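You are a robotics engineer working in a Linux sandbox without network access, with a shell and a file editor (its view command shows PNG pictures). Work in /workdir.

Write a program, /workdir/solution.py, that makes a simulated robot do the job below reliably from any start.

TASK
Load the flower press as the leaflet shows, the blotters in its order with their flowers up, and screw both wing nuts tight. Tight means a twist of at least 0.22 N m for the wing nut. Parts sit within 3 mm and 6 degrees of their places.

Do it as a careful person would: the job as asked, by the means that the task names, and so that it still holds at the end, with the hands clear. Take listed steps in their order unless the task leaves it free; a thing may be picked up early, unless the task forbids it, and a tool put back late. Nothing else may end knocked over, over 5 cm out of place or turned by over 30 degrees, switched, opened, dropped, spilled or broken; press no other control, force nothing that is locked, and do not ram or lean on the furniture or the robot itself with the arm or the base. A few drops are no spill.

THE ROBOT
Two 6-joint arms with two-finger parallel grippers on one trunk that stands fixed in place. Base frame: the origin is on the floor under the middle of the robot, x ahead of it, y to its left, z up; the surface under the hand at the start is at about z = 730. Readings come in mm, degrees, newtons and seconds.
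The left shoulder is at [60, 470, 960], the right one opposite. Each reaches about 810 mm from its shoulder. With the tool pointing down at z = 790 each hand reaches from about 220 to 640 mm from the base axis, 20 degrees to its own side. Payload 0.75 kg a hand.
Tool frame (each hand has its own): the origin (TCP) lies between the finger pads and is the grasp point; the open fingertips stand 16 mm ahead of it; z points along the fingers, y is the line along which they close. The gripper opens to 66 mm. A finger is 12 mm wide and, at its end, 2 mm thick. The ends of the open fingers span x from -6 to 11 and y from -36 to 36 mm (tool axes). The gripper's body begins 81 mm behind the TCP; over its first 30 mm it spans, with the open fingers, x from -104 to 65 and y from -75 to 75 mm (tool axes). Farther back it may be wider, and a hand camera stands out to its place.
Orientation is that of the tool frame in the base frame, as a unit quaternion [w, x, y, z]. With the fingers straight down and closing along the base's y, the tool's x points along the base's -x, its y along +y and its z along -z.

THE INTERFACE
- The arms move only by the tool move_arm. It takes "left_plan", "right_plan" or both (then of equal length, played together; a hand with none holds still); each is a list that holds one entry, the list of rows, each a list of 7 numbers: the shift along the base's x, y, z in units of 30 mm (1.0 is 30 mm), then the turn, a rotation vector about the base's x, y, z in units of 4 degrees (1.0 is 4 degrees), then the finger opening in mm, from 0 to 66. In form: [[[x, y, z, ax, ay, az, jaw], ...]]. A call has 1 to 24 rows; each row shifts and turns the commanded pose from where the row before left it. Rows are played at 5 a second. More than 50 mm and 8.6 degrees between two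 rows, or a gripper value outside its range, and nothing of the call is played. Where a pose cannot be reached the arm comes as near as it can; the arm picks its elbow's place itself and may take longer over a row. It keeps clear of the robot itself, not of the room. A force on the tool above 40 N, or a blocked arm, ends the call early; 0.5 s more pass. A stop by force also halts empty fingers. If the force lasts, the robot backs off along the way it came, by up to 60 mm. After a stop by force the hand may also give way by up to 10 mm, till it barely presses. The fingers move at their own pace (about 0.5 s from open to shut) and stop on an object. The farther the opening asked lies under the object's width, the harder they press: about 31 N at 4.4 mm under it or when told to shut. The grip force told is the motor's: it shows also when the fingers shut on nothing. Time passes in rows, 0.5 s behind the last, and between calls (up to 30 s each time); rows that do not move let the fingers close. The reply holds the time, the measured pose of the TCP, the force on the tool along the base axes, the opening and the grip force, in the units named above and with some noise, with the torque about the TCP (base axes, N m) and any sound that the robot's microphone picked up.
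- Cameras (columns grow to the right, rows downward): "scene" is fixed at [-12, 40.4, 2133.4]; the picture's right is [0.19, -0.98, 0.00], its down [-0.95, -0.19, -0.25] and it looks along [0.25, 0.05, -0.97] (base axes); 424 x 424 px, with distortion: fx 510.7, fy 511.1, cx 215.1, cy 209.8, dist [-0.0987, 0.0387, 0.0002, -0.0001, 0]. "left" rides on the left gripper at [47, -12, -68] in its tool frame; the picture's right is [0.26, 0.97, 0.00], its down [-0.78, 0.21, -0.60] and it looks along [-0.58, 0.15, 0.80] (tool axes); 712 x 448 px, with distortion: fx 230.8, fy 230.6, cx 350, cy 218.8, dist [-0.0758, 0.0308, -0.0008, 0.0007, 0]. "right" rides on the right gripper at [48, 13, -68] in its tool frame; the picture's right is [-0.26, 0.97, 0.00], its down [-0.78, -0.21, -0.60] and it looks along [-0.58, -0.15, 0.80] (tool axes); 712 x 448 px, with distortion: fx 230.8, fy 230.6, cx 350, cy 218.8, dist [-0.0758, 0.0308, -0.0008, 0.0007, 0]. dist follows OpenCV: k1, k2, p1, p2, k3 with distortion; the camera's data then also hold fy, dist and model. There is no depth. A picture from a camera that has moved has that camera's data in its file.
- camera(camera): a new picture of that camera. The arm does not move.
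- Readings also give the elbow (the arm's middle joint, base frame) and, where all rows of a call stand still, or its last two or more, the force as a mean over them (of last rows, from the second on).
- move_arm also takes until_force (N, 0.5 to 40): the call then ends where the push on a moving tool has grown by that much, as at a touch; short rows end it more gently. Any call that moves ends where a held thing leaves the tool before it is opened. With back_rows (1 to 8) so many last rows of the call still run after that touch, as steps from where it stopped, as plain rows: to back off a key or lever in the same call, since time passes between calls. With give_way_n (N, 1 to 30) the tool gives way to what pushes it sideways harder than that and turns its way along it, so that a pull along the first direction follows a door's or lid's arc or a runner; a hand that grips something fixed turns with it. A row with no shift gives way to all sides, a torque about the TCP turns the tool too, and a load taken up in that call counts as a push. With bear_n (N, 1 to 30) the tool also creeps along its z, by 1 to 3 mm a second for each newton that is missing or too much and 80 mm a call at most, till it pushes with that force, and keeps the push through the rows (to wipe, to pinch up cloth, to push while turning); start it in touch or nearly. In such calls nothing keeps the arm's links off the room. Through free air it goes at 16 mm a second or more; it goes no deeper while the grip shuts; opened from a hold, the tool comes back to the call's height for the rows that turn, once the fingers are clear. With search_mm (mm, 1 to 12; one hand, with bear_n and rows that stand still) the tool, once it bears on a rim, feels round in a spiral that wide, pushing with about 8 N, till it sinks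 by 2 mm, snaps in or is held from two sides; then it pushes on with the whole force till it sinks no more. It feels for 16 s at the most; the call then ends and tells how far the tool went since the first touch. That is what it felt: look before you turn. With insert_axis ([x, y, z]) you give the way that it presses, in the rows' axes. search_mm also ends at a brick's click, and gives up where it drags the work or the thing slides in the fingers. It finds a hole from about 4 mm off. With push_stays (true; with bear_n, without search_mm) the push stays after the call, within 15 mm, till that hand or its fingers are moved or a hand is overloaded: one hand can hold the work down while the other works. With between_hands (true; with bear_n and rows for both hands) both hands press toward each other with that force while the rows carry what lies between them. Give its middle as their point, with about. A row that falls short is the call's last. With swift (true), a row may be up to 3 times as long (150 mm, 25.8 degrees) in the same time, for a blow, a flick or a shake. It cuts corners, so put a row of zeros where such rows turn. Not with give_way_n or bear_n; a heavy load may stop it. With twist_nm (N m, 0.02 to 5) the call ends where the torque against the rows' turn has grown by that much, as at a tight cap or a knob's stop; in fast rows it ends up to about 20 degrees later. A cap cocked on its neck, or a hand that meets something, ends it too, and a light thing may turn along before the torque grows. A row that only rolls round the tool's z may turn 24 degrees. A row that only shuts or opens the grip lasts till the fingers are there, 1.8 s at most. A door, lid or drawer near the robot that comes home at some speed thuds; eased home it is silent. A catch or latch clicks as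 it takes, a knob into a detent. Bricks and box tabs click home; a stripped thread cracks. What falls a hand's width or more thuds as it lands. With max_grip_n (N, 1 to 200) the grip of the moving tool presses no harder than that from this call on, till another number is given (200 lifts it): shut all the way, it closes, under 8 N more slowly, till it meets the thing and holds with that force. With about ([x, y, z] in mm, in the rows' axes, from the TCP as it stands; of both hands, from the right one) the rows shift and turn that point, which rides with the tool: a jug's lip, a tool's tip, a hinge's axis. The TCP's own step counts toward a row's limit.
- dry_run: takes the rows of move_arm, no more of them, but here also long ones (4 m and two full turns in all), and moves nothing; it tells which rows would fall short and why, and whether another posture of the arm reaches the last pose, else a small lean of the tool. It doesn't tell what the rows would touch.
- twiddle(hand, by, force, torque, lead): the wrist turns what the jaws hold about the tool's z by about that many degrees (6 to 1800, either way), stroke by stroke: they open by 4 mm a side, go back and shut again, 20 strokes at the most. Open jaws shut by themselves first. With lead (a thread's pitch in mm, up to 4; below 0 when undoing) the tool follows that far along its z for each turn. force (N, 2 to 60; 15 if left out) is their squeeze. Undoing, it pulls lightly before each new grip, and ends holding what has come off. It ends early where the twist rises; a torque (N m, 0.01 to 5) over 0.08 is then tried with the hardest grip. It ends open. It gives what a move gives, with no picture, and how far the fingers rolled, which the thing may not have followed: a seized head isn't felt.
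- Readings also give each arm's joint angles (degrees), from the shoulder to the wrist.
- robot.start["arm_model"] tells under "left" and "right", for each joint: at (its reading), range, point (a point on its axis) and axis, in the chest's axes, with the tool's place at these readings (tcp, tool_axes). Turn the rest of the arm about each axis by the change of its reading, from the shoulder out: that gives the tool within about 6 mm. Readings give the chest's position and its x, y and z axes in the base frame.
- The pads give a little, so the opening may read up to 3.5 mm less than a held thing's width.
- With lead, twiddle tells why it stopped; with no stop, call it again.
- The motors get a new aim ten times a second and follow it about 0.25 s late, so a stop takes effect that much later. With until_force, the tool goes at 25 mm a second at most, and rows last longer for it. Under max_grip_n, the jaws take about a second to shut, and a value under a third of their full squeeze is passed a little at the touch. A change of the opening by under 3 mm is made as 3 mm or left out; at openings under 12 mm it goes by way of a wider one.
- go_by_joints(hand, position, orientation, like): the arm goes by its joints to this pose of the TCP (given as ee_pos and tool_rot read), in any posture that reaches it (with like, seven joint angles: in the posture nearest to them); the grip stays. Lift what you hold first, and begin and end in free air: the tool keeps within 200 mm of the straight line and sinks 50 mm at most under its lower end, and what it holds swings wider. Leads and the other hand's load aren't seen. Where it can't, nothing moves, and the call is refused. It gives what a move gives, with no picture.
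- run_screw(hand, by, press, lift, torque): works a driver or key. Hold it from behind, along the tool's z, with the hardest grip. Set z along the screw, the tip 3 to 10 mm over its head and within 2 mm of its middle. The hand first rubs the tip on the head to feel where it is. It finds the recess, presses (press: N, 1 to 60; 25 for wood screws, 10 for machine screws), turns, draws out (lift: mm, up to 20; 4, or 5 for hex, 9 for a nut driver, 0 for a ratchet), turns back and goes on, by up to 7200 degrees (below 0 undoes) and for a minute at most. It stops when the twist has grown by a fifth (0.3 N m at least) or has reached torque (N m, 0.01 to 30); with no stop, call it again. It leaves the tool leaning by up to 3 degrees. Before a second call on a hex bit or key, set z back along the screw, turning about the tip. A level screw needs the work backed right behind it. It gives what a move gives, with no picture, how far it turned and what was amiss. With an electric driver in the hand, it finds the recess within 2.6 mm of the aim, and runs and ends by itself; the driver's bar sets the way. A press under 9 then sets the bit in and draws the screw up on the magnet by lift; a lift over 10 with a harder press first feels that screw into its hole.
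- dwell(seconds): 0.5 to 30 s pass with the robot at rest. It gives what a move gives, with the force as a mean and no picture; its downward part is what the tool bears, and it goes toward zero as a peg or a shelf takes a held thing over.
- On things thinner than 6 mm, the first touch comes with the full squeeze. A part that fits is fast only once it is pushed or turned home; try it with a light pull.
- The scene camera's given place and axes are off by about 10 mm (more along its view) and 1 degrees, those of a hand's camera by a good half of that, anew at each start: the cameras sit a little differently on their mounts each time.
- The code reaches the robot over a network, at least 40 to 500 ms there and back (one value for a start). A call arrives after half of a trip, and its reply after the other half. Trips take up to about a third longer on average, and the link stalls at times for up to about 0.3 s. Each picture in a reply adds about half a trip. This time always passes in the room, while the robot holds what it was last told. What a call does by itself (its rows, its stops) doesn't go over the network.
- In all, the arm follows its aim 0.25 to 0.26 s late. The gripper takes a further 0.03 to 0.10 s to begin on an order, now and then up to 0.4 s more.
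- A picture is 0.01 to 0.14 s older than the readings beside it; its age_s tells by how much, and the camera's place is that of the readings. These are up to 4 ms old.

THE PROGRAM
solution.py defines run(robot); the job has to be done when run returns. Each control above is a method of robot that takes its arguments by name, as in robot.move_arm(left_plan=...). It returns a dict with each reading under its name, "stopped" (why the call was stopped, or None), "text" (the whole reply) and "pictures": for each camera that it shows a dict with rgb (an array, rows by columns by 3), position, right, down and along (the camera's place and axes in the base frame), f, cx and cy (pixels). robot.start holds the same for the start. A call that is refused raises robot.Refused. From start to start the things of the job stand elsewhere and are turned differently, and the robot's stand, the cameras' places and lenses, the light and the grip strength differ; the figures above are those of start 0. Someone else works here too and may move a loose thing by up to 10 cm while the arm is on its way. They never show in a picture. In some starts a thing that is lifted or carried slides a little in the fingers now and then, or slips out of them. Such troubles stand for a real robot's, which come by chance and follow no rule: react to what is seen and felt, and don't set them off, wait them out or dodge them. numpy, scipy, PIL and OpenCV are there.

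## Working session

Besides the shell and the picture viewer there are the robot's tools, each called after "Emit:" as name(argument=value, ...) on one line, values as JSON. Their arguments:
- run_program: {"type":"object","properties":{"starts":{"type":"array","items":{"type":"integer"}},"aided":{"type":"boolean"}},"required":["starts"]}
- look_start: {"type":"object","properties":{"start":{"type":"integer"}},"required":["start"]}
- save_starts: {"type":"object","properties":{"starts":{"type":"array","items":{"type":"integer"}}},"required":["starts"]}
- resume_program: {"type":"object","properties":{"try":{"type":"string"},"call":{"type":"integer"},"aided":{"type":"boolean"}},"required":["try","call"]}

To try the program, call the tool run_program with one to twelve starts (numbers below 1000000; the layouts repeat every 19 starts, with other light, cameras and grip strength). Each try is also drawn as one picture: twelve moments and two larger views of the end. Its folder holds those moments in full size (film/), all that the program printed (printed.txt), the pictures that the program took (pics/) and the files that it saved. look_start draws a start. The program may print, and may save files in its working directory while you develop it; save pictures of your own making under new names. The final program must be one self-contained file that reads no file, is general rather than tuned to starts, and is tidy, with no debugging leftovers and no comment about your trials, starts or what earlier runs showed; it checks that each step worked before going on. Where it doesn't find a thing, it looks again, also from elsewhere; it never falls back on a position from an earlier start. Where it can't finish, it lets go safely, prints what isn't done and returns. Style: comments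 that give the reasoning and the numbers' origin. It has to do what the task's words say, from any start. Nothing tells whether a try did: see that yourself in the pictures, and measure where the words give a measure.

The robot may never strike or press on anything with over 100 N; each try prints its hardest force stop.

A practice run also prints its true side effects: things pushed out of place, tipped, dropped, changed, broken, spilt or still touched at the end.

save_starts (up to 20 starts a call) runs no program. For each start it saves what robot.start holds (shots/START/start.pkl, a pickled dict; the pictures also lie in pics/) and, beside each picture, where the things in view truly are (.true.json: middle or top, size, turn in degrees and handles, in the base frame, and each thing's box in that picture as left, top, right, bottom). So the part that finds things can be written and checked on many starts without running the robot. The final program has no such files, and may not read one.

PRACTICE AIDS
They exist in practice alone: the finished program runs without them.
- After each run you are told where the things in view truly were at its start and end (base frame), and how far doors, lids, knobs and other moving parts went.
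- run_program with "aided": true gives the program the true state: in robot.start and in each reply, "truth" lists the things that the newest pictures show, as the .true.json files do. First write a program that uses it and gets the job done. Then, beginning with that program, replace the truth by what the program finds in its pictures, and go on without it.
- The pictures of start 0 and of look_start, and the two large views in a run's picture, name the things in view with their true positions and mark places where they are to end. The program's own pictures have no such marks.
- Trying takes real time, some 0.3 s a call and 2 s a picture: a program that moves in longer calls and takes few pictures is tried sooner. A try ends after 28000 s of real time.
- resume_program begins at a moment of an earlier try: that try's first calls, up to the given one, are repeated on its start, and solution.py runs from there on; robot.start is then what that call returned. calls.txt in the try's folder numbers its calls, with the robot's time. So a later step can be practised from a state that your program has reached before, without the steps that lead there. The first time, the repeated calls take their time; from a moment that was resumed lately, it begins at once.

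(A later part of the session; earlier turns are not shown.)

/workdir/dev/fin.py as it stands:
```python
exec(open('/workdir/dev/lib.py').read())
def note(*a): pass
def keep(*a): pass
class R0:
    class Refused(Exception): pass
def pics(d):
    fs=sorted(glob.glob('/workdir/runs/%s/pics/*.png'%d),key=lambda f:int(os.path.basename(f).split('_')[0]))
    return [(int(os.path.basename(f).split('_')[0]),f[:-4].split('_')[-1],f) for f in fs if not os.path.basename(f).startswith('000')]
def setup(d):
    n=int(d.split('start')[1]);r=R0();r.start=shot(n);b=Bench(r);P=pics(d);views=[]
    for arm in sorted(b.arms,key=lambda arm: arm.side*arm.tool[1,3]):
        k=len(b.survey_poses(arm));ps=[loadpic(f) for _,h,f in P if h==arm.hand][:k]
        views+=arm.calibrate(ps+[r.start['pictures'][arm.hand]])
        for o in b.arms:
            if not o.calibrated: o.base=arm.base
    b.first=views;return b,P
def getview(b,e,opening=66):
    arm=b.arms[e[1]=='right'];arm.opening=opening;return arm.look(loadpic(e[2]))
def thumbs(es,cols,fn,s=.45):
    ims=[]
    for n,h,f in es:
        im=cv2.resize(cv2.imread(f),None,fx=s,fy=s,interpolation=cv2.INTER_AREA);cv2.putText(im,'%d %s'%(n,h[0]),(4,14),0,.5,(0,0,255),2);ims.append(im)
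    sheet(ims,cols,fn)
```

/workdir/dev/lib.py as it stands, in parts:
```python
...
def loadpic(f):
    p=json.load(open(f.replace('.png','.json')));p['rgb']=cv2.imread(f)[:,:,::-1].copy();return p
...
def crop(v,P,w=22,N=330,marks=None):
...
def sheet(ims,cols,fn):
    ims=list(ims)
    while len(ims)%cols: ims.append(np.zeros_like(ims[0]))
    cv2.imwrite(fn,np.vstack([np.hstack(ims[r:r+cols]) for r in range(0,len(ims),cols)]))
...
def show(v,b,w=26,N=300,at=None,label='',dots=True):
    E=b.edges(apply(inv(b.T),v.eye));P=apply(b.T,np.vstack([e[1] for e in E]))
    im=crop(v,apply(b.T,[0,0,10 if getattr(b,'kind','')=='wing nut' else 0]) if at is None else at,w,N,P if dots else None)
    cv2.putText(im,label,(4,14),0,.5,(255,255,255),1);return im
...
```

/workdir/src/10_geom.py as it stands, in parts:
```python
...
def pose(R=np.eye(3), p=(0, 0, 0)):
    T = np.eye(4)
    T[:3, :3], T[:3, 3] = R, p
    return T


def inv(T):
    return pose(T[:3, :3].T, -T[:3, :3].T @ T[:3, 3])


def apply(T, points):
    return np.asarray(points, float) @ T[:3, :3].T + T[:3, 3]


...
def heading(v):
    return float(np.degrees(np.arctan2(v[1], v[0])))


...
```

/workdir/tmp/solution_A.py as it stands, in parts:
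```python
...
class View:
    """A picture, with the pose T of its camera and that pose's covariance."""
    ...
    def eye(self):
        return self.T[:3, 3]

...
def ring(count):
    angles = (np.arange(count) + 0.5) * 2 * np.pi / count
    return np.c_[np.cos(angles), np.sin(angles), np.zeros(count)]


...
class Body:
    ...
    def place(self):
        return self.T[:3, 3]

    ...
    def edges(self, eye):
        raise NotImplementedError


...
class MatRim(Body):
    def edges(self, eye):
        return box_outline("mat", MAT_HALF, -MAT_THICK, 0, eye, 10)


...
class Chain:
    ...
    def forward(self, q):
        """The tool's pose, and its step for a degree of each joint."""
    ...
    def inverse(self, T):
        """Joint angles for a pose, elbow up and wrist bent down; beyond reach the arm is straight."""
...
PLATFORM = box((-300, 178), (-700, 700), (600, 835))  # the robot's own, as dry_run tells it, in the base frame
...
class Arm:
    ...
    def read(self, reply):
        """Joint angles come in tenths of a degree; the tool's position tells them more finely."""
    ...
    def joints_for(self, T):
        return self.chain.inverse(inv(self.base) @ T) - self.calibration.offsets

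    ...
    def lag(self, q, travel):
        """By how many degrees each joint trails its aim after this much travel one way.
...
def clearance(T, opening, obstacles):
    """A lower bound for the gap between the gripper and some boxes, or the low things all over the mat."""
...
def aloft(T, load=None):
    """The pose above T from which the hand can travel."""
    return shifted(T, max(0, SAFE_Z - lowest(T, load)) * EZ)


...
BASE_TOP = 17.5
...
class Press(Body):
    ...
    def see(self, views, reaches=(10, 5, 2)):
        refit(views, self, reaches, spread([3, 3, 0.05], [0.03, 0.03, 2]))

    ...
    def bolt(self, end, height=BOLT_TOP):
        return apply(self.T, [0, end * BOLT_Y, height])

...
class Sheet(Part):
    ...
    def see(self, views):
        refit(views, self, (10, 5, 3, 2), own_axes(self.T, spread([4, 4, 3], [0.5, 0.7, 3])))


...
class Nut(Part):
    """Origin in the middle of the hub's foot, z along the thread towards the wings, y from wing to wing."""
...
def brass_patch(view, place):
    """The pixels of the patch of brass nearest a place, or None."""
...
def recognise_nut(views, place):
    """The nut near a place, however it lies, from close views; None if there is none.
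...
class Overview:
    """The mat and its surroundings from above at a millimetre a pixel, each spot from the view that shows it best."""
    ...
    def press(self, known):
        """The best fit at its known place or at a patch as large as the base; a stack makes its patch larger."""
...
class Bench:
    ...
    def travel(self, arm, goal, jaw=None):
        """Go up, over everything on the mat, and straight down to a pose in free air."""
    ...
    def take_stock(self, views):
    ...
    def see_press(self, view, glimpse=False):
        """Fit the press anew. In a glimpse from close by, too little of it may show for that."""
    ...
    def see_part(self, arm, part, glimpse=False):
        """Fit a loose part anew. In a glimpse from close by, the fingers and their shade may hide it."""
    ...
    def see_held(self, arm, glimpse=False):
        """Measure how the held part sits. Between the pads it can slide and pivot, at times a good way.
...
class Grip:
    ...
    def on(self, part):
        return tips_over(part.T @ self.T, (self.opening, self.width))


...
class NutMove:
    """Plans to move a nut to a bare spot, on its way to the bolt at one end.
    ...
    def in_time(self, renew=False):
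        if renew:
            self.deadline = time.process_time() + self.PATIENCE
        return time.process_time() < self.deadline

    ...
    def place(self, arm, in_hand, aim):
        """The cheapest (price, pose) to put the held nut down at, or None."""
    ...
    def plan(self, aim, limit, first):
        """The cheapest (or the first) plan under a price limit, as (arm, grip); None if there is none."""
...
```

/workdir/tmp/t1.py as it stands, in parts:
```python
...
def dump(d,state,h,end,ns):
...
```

View /workdir/tmp/a.png

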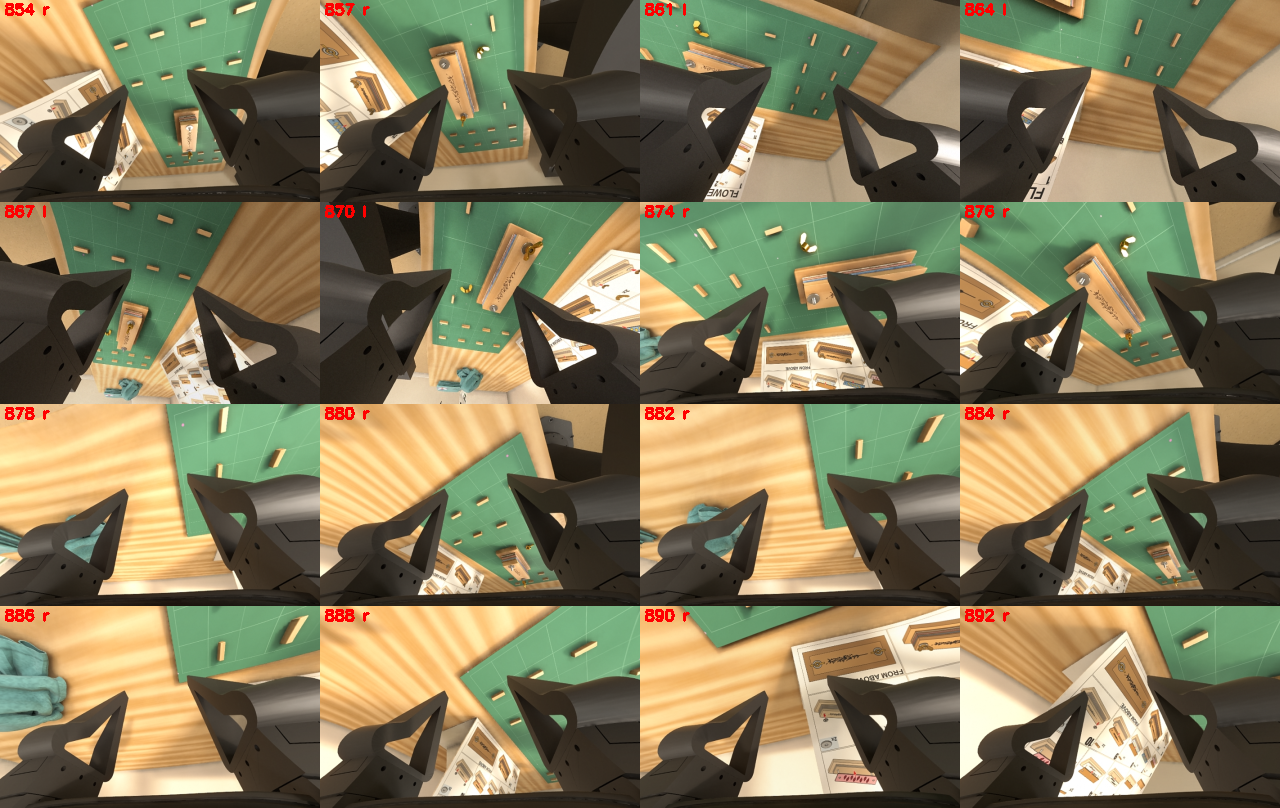

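View /workdir/tmp/b.png

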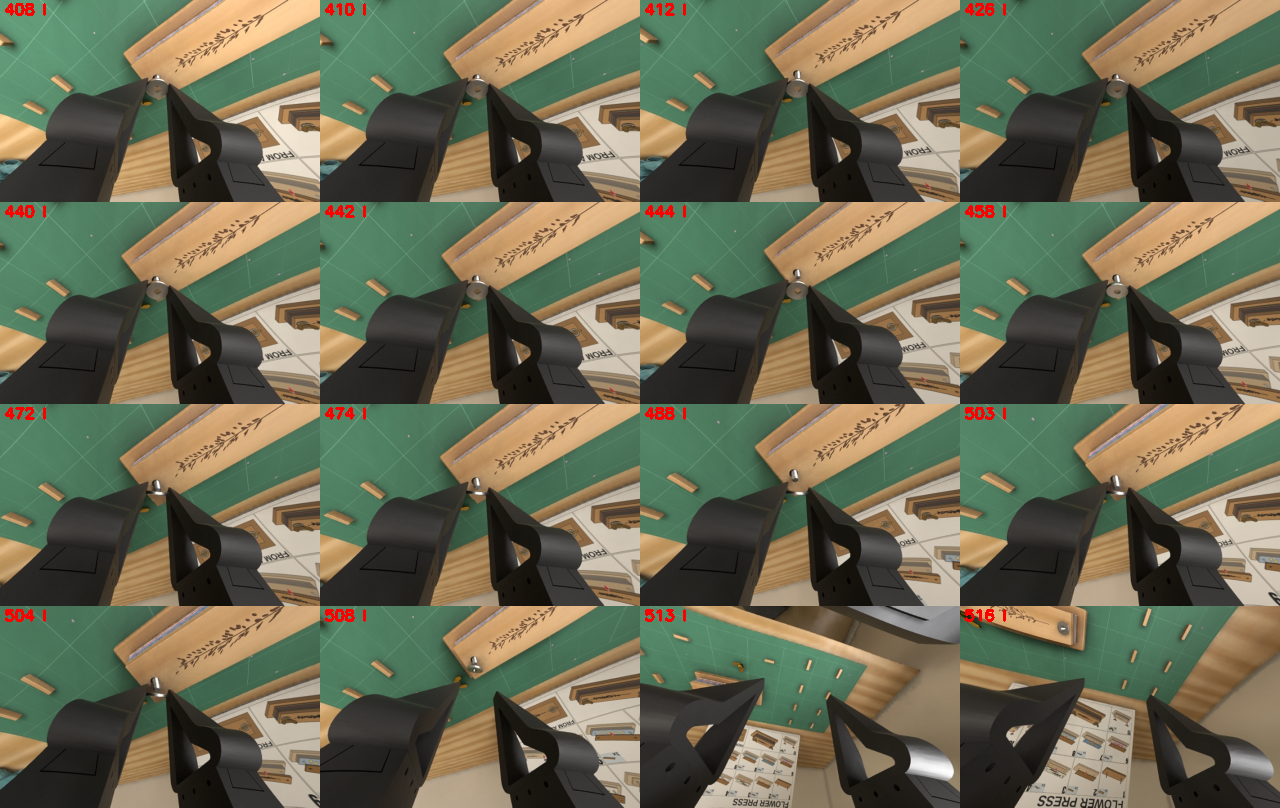

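```bash
cd /workdir; python3 - <<'EOF'
exec(open('/workdir/dev/fin.py').read())
P=pics('038_start397');es=[e for e in P if 318<=e[0]<=508];print([e[0] for e in es])
ims=[]
for n,h,f in es[-32:]:
    im=cv2.imread(f)[135:245,295:405];im=cv2.resize(im,None,fx=1.8,fy=1.8,interpolation=cv2.INTER_CUBIC);cv2.putText(im,'%d %s'%(n,h[0]),(4,14),0,.5,(0,0,255),2);ims.append(im)
sheet(ims,8,'/workdir/tmp/a.png')
P=pics('038_start398');print([(e[0],e[1][0]) for e in P[-40:]]);thumbs([e for e in P if e[0]>=760][-20:],4,'/workdir/tmp/b.png')
EOF
sed -n 735,792p runs/038_start398/calls.txt | awk '{printf "%s:%s:%s ", $1,$2,substr($4,1,3)}'
```

```text
[319, 321, 323, 337, 340, 342, 344, 348, 353, 355, 357, 360, 362, 364, 377, 379, 381, 385, 388, 390, 392, 396, 398, 400, 405, 408, 410, 412, 426, 440, 442, 444, 458, 472, 474, 488, 503, 504, 508]
[(711, 'l'), (714, 'l'), (718, 'r'), (721, 'r'), (724, 'r'), (727, 'r'), (730, 'l'), (732, 'l'), (741, 'l'), (744, 'l'), (747, 'l'), (750, 'l'), (754, 'r'), (757, 'r'), (760, 'r'), (763, 'r'), (767, 'l'), (769, 'l'), (777, 'l'), (780, 'l'), (783, 'l'), (786, 'l'), (790, 'r'), (793, 'r'), (796, 'r'), (799, 'r'), (803, 'l'), (805, 'l'), (813, 'l'), (816, 'l'), (819, 'l'), (822, 'l'), (826, 'r'), (829, 'r'), (832, 'r'), (835, 'r'), (839, 'l'), (841, 'l'), (844, 'l'), (846, 'l')]
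735:1464.6:cam 736:1467.3:mov 737:1468.8:mov 738:1469.2:cam 739:1474.0:mov 740:1475.4:mov 741:1475.8:cam 742:1479.1:mov 743:1480.6:mov 744:1480.9:cam 745:1493.4:mov 746:1497.5:mov 747:1497.9:cam 748:1502.3:mov 749:1502.7:cam 750:1506.7:mov 751:1507.8:mov 752:1508.9:go_ 753:1510.2:mov 754:1511.5:mov 755:1517.2:mov 756:1518.7:mov 757:1519.1:cam 758:1521.8:mov 759:1523.3:mov 760:1523.7:cam 761:1528.4:mov 762:1529.9:mov 763:1530.3:cam 764:1533.4:mov 765:1534.9:mov 766:1535.3:cam 767:1540.0:mov 768:1544.6:mov 769:1546.0:mov 770:1546.4:cam 771:1549.2:mov 772:1550.6:mov 773:1551.0:cam 774:1555.7:mov 775:1557.2:mov 776:1557.6:cam 777:1560.5:mov 778:1562.0:mov 779:1562.4:cam 780:1570.9:mov 781:1575.0:mov 782:1575.4:cam 783:1579.7:mov 784:1580.0:cam 785:1589.1:mov 786:1590.2:go_ 787:1590.6:cam 788:1593.2:mov 789:1593.6:cam 790:1596.1:mov 791:1597.4:mov 792:1602.2:mov 
```

View /workdir/tmp/a.png

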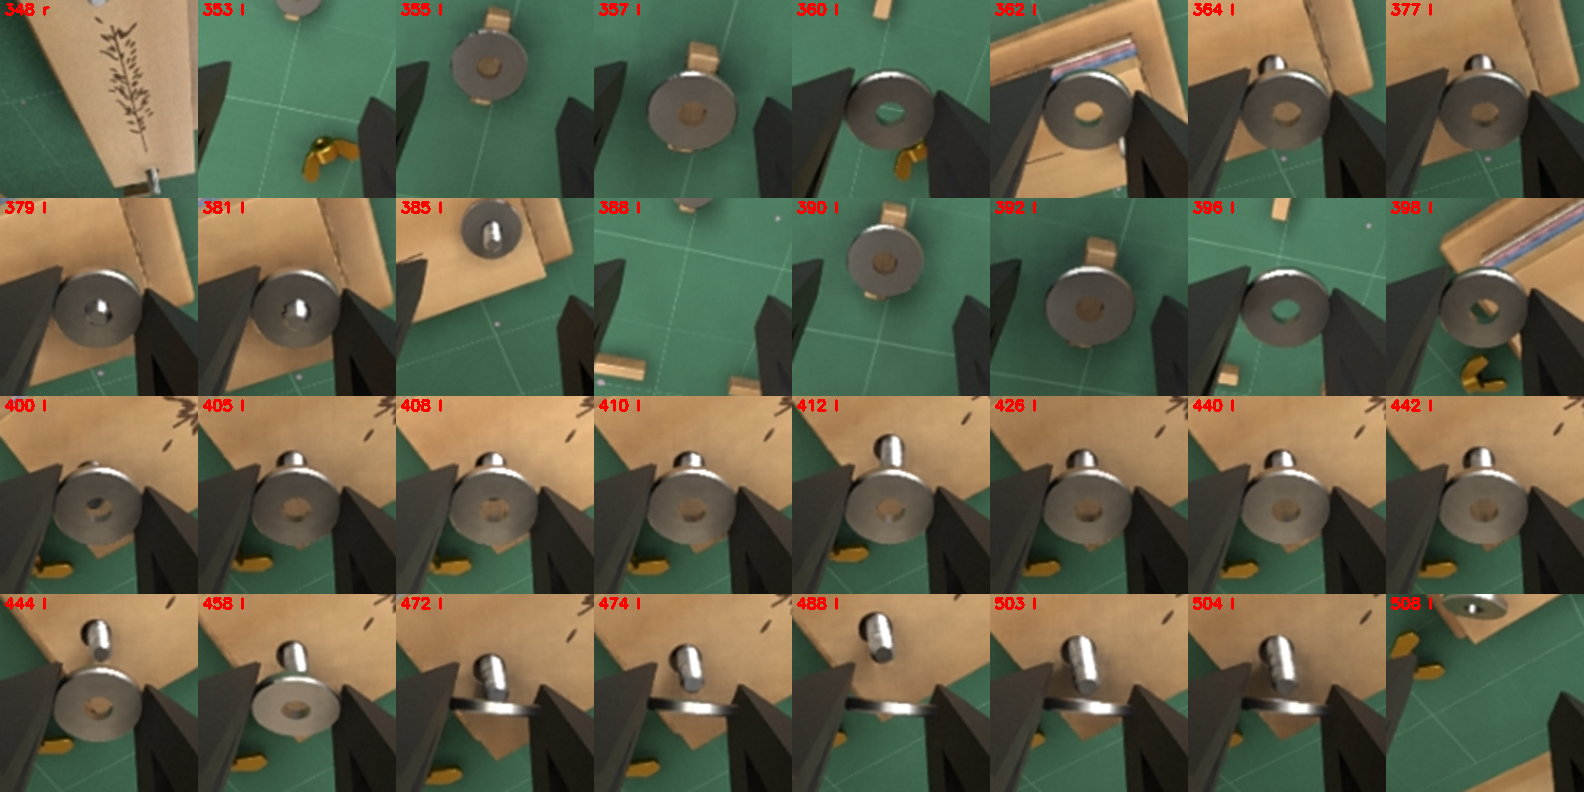

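View /workdir/tmp/b.png

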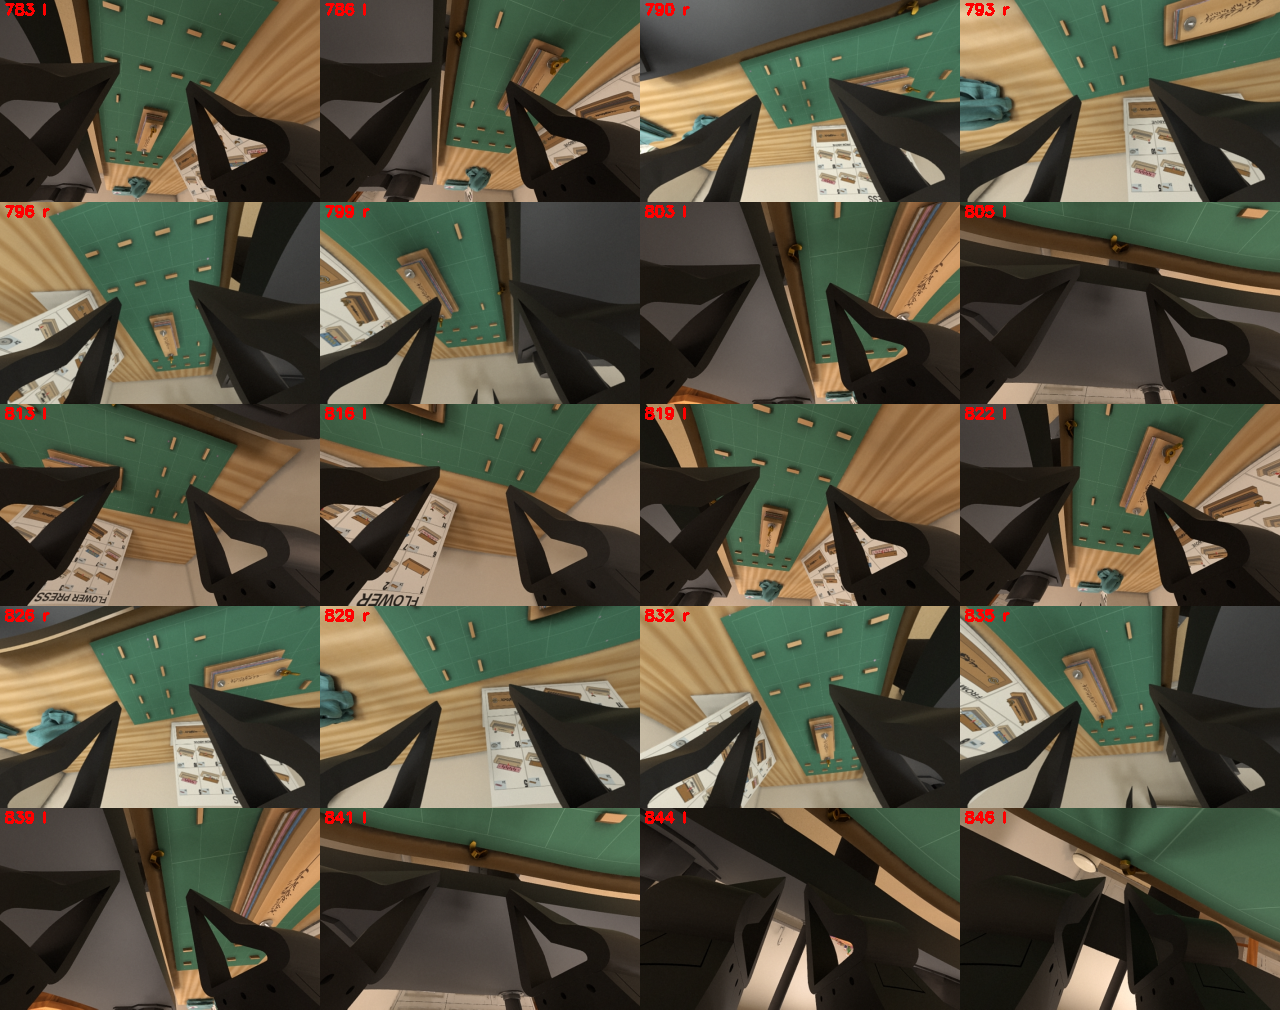

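```bash
cd /workdir; cat > tmp/w397.py <<'EOF'
exec(open('/workdir/dev/fin.py').read())
d='038_start397';b,P=setup(d);b.take_stock(b.first);b.press.top=BASE_TOP+4*4+3*3.4+12;arm=b.arms[0]
for e in P:
    if e[1]=='left' and 60<e[0]<388 and e[0]%3==0: getview(b,e,50)
w=min([p for p in b.loose if p.kind=='washer'],key=lambda p:p.place[1])
ims=[]
for e in [e for e in P if 388<=e[0]<=508]:
    n=e[0];pic=loadpic(e[2]);arm.opening=36 if n<=392 else 21
    q=arm.chain.inverse(View(pic).T@inv(arm.nominal_mount));arm.q=q;arm.snapshot=lambda:pic
    if n<=392:
        b.see_part(arm,w,glimpse=True)
        if n==392: arm.held=w;w.in_hand=inv(arm.tool)@w.T;w.in_hand[1,3]=0;print(w.in_hand[:3,3])
        continue
    try: v=b.see_held(arm)
    except Trouble as t: print(t)
    if n in (398,412,444,488): 
        b.see_press(v,glimpse=n>398);print('   press',b.press.place,heading(b.press.T[:3,0]),b.press.seen,b.press.expected,b.press.bolt(-1))
    print(n,v.locked,'hole-bolt',w.place-b.press.bolt(-1),'inhand',w.in_hand[:3,3],'tilt',w.T[:3,2],'%.2f'%w.share,w.expected)
    ims.append(crop(v,w.place,22,260,np.vstack([apply(w.T,np.vstack([x[1] for x in w.edges(0)])),b.press.bolt(-1)+3*ring(12),b.press.bolt(-1,b.press.top)+3*ring(12)])));cv2.putText(ims[-1],str(n),(4,14),0,.5,(255,255,255),1)
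sheet(ims,6,'/workdir/tmp/a.png')
EOF
cat > tmp/n398.py <<'EOF'
exec(open('/workdir/dev/fin.py').read())
d='038_start398';b,P=setup(d);b.take_stock(b.first);b.press.top=BASE_TOP+4*4+3*3.4+12;b.nuts={1:Nut(pose(np.eye(3),b.press.bolt(1,64)))}
E={e[0]:e for e in P}
for e in P:
    if 60<e[0]<700 and e[0]%7==0: getview(b,e,50)
b.take_stock([getview(b,E[n]) for n in (777,780,783,786,790,793,796,799)]);print(b.nut_places,b.loose)
vs=[getview(b,E[n]) for n in (803,805)];print([v.locked for v in vs]);nut=recognise_nut(vs,b.nut_places[0]);print(nut.T,nut.share)
arm=b.arms[0];arm.q=arm.chain.inverse(View(loadpic(E[805][2])).T@inv(arm.nominal_mount));print('q',arm.q,'limits',arm.chain.limits.T,'offsets',arm.calibration.offsets)
pickle.dump((b.arms[0].q,),open('/workdir/tmp/q.pkl','wb'))
b.nut_places=b.nut_places[1:];b.attempt=1
paths=[]
def follow(path,jaw=None): paths.append(path)
arm.follow=follow;arm.adrift=False
for k in range(3):
    m=NutMove(b,nut,-1)
    for aim,limit in [("stand",45),("lay",35),("stand",80),("lay",120),("shift",120)]:
        m.in_time(renew=True);p=m.plan(aim,limit,aim!='stand')
        if p: break
    a,g=p;T=g.on(nut);print(aim,a.hand,g.width,T[:3,2],T[:3,0],a.joints_for(T),a.joints_for(aloft(T)));b.missed.append(T)
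    b.travel(a,aloft(T))
    if k==0:
      for q in paths[-1]:
        Tr=a.chain.forward(q+a.lag(q,np.zeros(6)))[0];print('  ',q,Tr[:3,3],'%.1f'%clearance(Tr,g.opening,[PLATFORM]),'%.1f'%clearance(Tr,66,[PLATFORM]))
ims=[]
for n in (844,846):
    v=getview(b,E[n],20);n2=Nut(nut.T);n2.see([v]);print(n,v.locked,n2.share,n2.expected,n2.place-nut.place);ims.append(show(v,n2))
sheet([show(v,nut) for v in vs]+ims,4,'/workdir/tmp/b.png')
EOF
(timeout 200 python3 tmp/w397.py > tmp/o1.txt 2>&1 &); timeout 200 python3 tmp/n398.py; cat tmp/o1.txt
```

```text
[array([-179.,   69.,   -2.]), array([-178.,  349.,   -2.]), array([-174.,  273.,   -2.]), array([-193., -143.,   -2.]), array([ 213., -146.,   -2.])] []
[True, True]
[ 2.7  0.  11.7]
396 True hole-bolt [-124.12  -37.34   39.55] inhand [ 1.9  -0.12 11.48] tilt [0.01 0.02 1.  ] 0.82 38
   press [19.55 -0.07  0.11] 0.03645048398490377 46 46 [ 19.58 -76.06  70.13]
398 True hole-bolt [-45.37  -1.1   37.86] inhand [ 1.75  0.1  11.68] tilt [ 0.01 -0.01  1.  ] 0.80 40
400 True hole-bolt [-0.51  0.32  3.47] inhand [ 1.96 -0.41 11.48] tilt [0.   0.01 1.  ] 0.66 38
405 True hole-bolt [ 1.2  -1.34  5.1 ] inhand [ 2.16 -0.21 10.98] tilt [-0.    0.01  1.  ] 0.68 37
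408 True hole-bolt [ 1.21 -1.83  2.73] inhand [ 2.93 -0.4   9.88] tilt [ 0.02 -0.02  1.  ] 0.67 36
410 True hole-bolt [ 1.32 -1.98  2.79] inhand [ 3.23 -0.52  9.57] tilt [ 0.06 -0.05  1.  ] 0.70 37
   press [19.46 -0.66  0.11] 0.01352910291311239 26 26 [ 19.47 -76.65  70.13]
412 True hole-bolt [ 3.01 -2.91  9.4 ] inhand [ 3.33 -0.37  9.28] tilt [ 0.09 -0.07  0.99] 0.72 36
426 True hole-bolt [ 1.61 -1.08  4.9 ] inhand [ 3.57 -0.33  8.95] tilt [ 0.09 -0.11  0.99] 0.68 37
440 True hole-bolt [ 2.09 -1.36  3.37] inhand [ 3.63 -0.29  8.83] tilt [ 0.1  -0.12  0.99] 0.68 37
442 True hole-bolt [ 2.56 -1.93  3.42] inhand [ 3.66 -0.33  8.78] tilt [ 0.11 -0.12  0.99] 0.76 37
   press [19.49 -0.86  0.11] 0.012100025156800712 33 33 [ 19.5  -76.85  70.13]
444 True hole-bolt [ 4.52 -4.33 14.52] inhand [ 3.76 -0.37  8.67] tilt [ 0.11 -0.1   0.99] 0.86 37
458 True hole-bolt [ 1.73 -2.05  7.98] inhand [ 3.7  -0.25  8.89] tilt [ 0.27 -0.26  0.93] 0.78 37
472 True hole-bolt [-1.05 -1.78  0.5 ] inhand [ 5.64 -2.33  7.02] tilt [ 0.6  -0.55  0.58] 0.52 33
474 True hole-bolt [-0.09 -2.36  4.34] inhand [ 5.56 -2.53  6.99] tilt [ 0.61 -0.55  0.57] 0.61 33
   press [19.34 -0.76  0.11] 0.004102491749878546 22 22 [ 19.33 -76.75  70.13]
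488 True hole-bolt [ 6.83 -4.66  5.06] inhand [ 5.69 -2.37  6.89] tilt [ 0.56 -0.54  0.63] 0.64 33
503 True hole-bolt [ 3.87 -3.18 -2.88] inhand [ 5.88 -2.25  6.88] tilt [ 0.52 -0.5   0.69] 0.55 33
504 True hole-bolt [ 4.01 -3.1  -2.75] inhand [ 5.94 -2.08  6.76] tilt [ 0.52 -0.5   0.69] 0.58 33
the washer isn't in the fingers as it was
508 True hole-bolt [ 4.77 -6.48 49.15] inhand [ 5.94 -2.08  6.76] tilt [ 0.52 -0.5   0.69] 0.00 33
Traceback (most recent call last):
  File "/workdir/tmp/n398.py", line 7, in <module>
    vs=[getview(b,E[n]) for n in (803,805)];print([v.locked for v in vs]);nut=recognise_nut(vs,b.nut_places[0]);print(nut.T,nut.share)
                                                                                                                      ^^^^^
AttributeError: 'NoneType' object has no attribute 'T'
```

View /workdir/tmp/a.png

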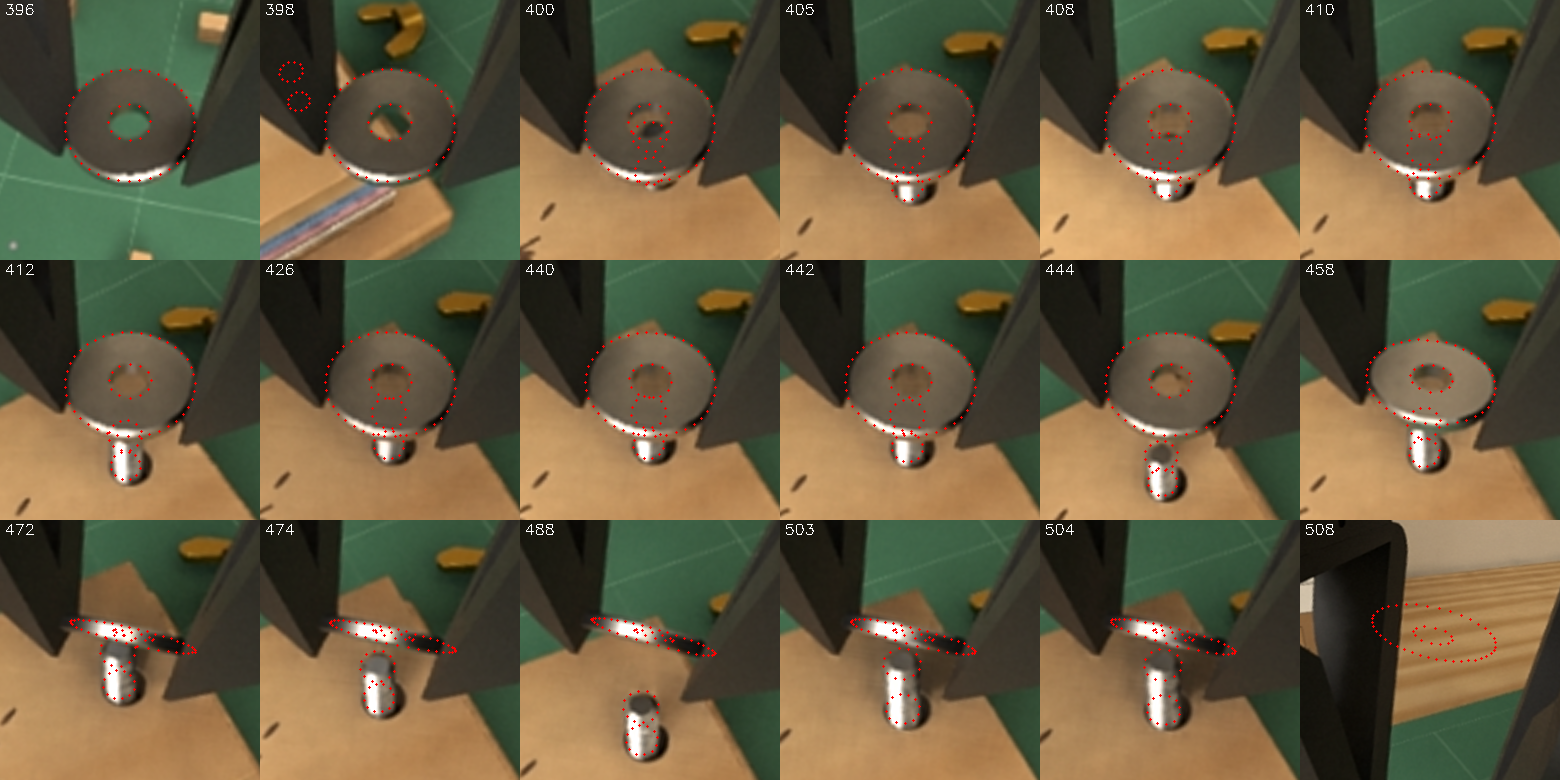

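View /workdir/tmp/b.png

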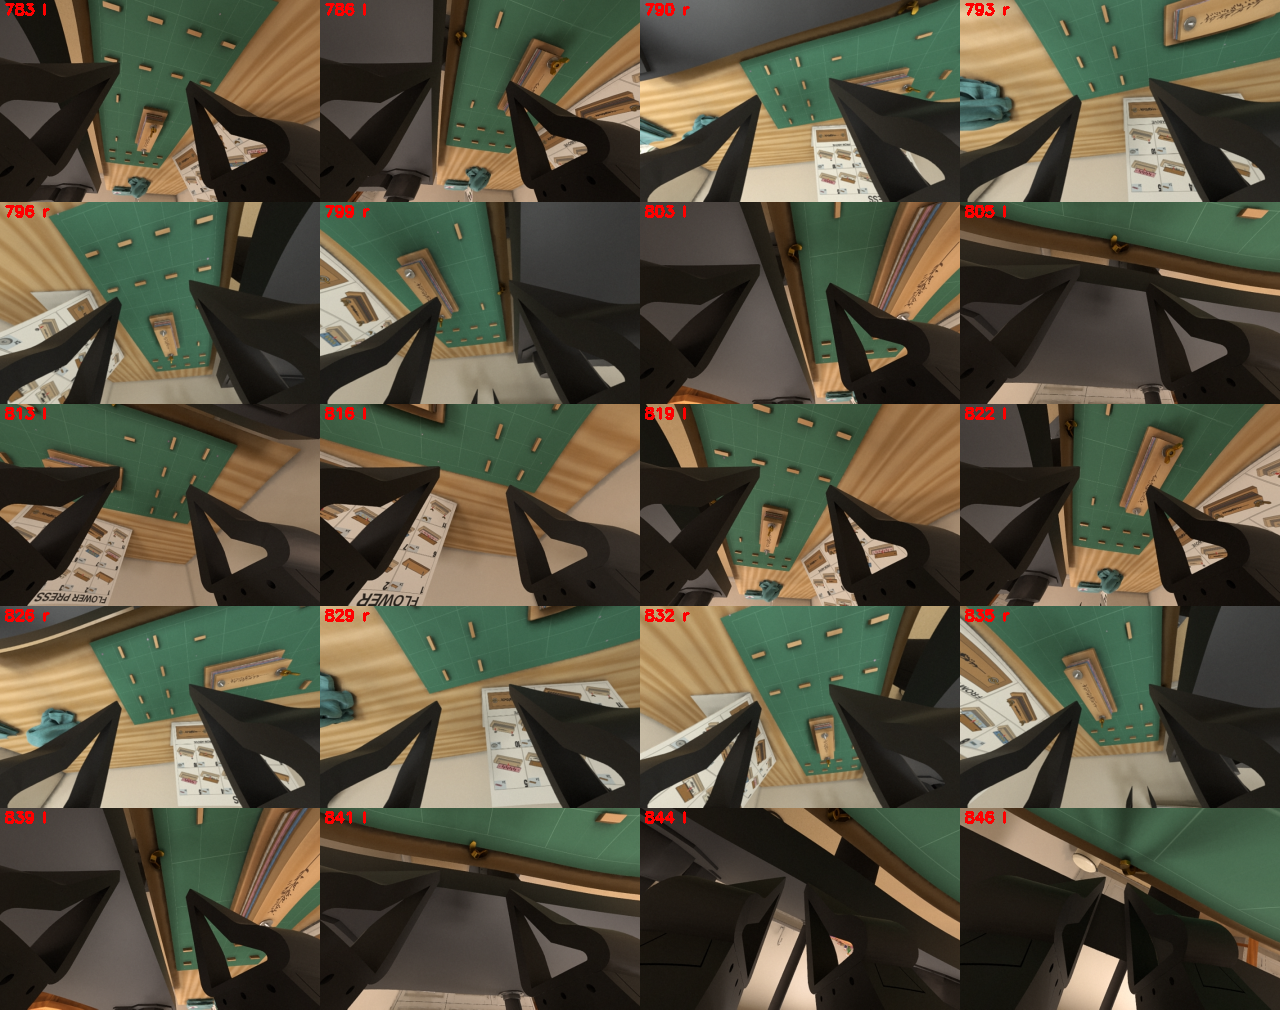

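```bash
cd /workdir; cat > tmp/n398b.py <<'EOF'
exec(open('/workdir/dev/fin.py').read())
out={}
for d,groups,place in (('038_start398',[(730,732),(767,769),(803,805),(839,841),(844,),(846,)],[-176,62,-1]),('038_start394',[(874,876)],[-71,-67,7])):
    b,P=setup(d);b.take_stock(b.first);E={e[0]:e for e in P}
    for e in P:
        if 60<e[0]<700 and e[0]%9==0: getview(b,e,50)
    for g in groups: out[g]=([getview(b,E[n],66 if len(g)>1 else 20) for n in g],np.array(place,float))
    if d[-1]=='8':
        for a in b.arms: a.robot=None;a.reply=None
        ov=b.overview;light=Overview.__new__(Overview);light.elbow_room=ov.elbow_room;b.overview=light;b.first=None;b.robot=None;pickle.dump(b,open('/workdir/tmp/b398.pkl','wb'))
pickle.dump(out,open('/workdir/tmp/nv.pkl','wb'))
ims=[];bl=[]
for g,(vs,p) in out.items():
    if g in ((730,732),(767,769)): continue
    for v in vs:
        im=crop(v,p,35,200).astype(np.float32);ims.append(np.uint8(255*(im/max(im.max(),1))**.6))
        B=np.clip(im[...,0]/(im[...,1]+1),0,1);bl.append(cv2.applyColorMap(np.uint8(B*255),cv2.COLORMAP_TURBO))
    px=[brass_patch(v,p) for v in vs];n=recognise_nut(vs,p) if len(vs)>1 else None
    print(g,[v.locked for v in vs],[x is not None and len(x) for x in px],n and (n.place,n.T[2,:3],n.share))
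sheet(ims+bl,len(ims),'/workdir/tmp/a.png')
EOF
timeout 200 python3 tmp/n398b.py
```

```text
(803, 805) [True, True] [False, False] None
(839, 841) [True, True] [1120, False] (array([-185.48,   66.24,   -0.49]), array([ 0.91, -0.41,  0.03]), np.float64(0.5934959349593496))
(844,) [True] [False] None
(846,) [True] [1496] None
(874, 876) [True, True] [227, 207] None
```

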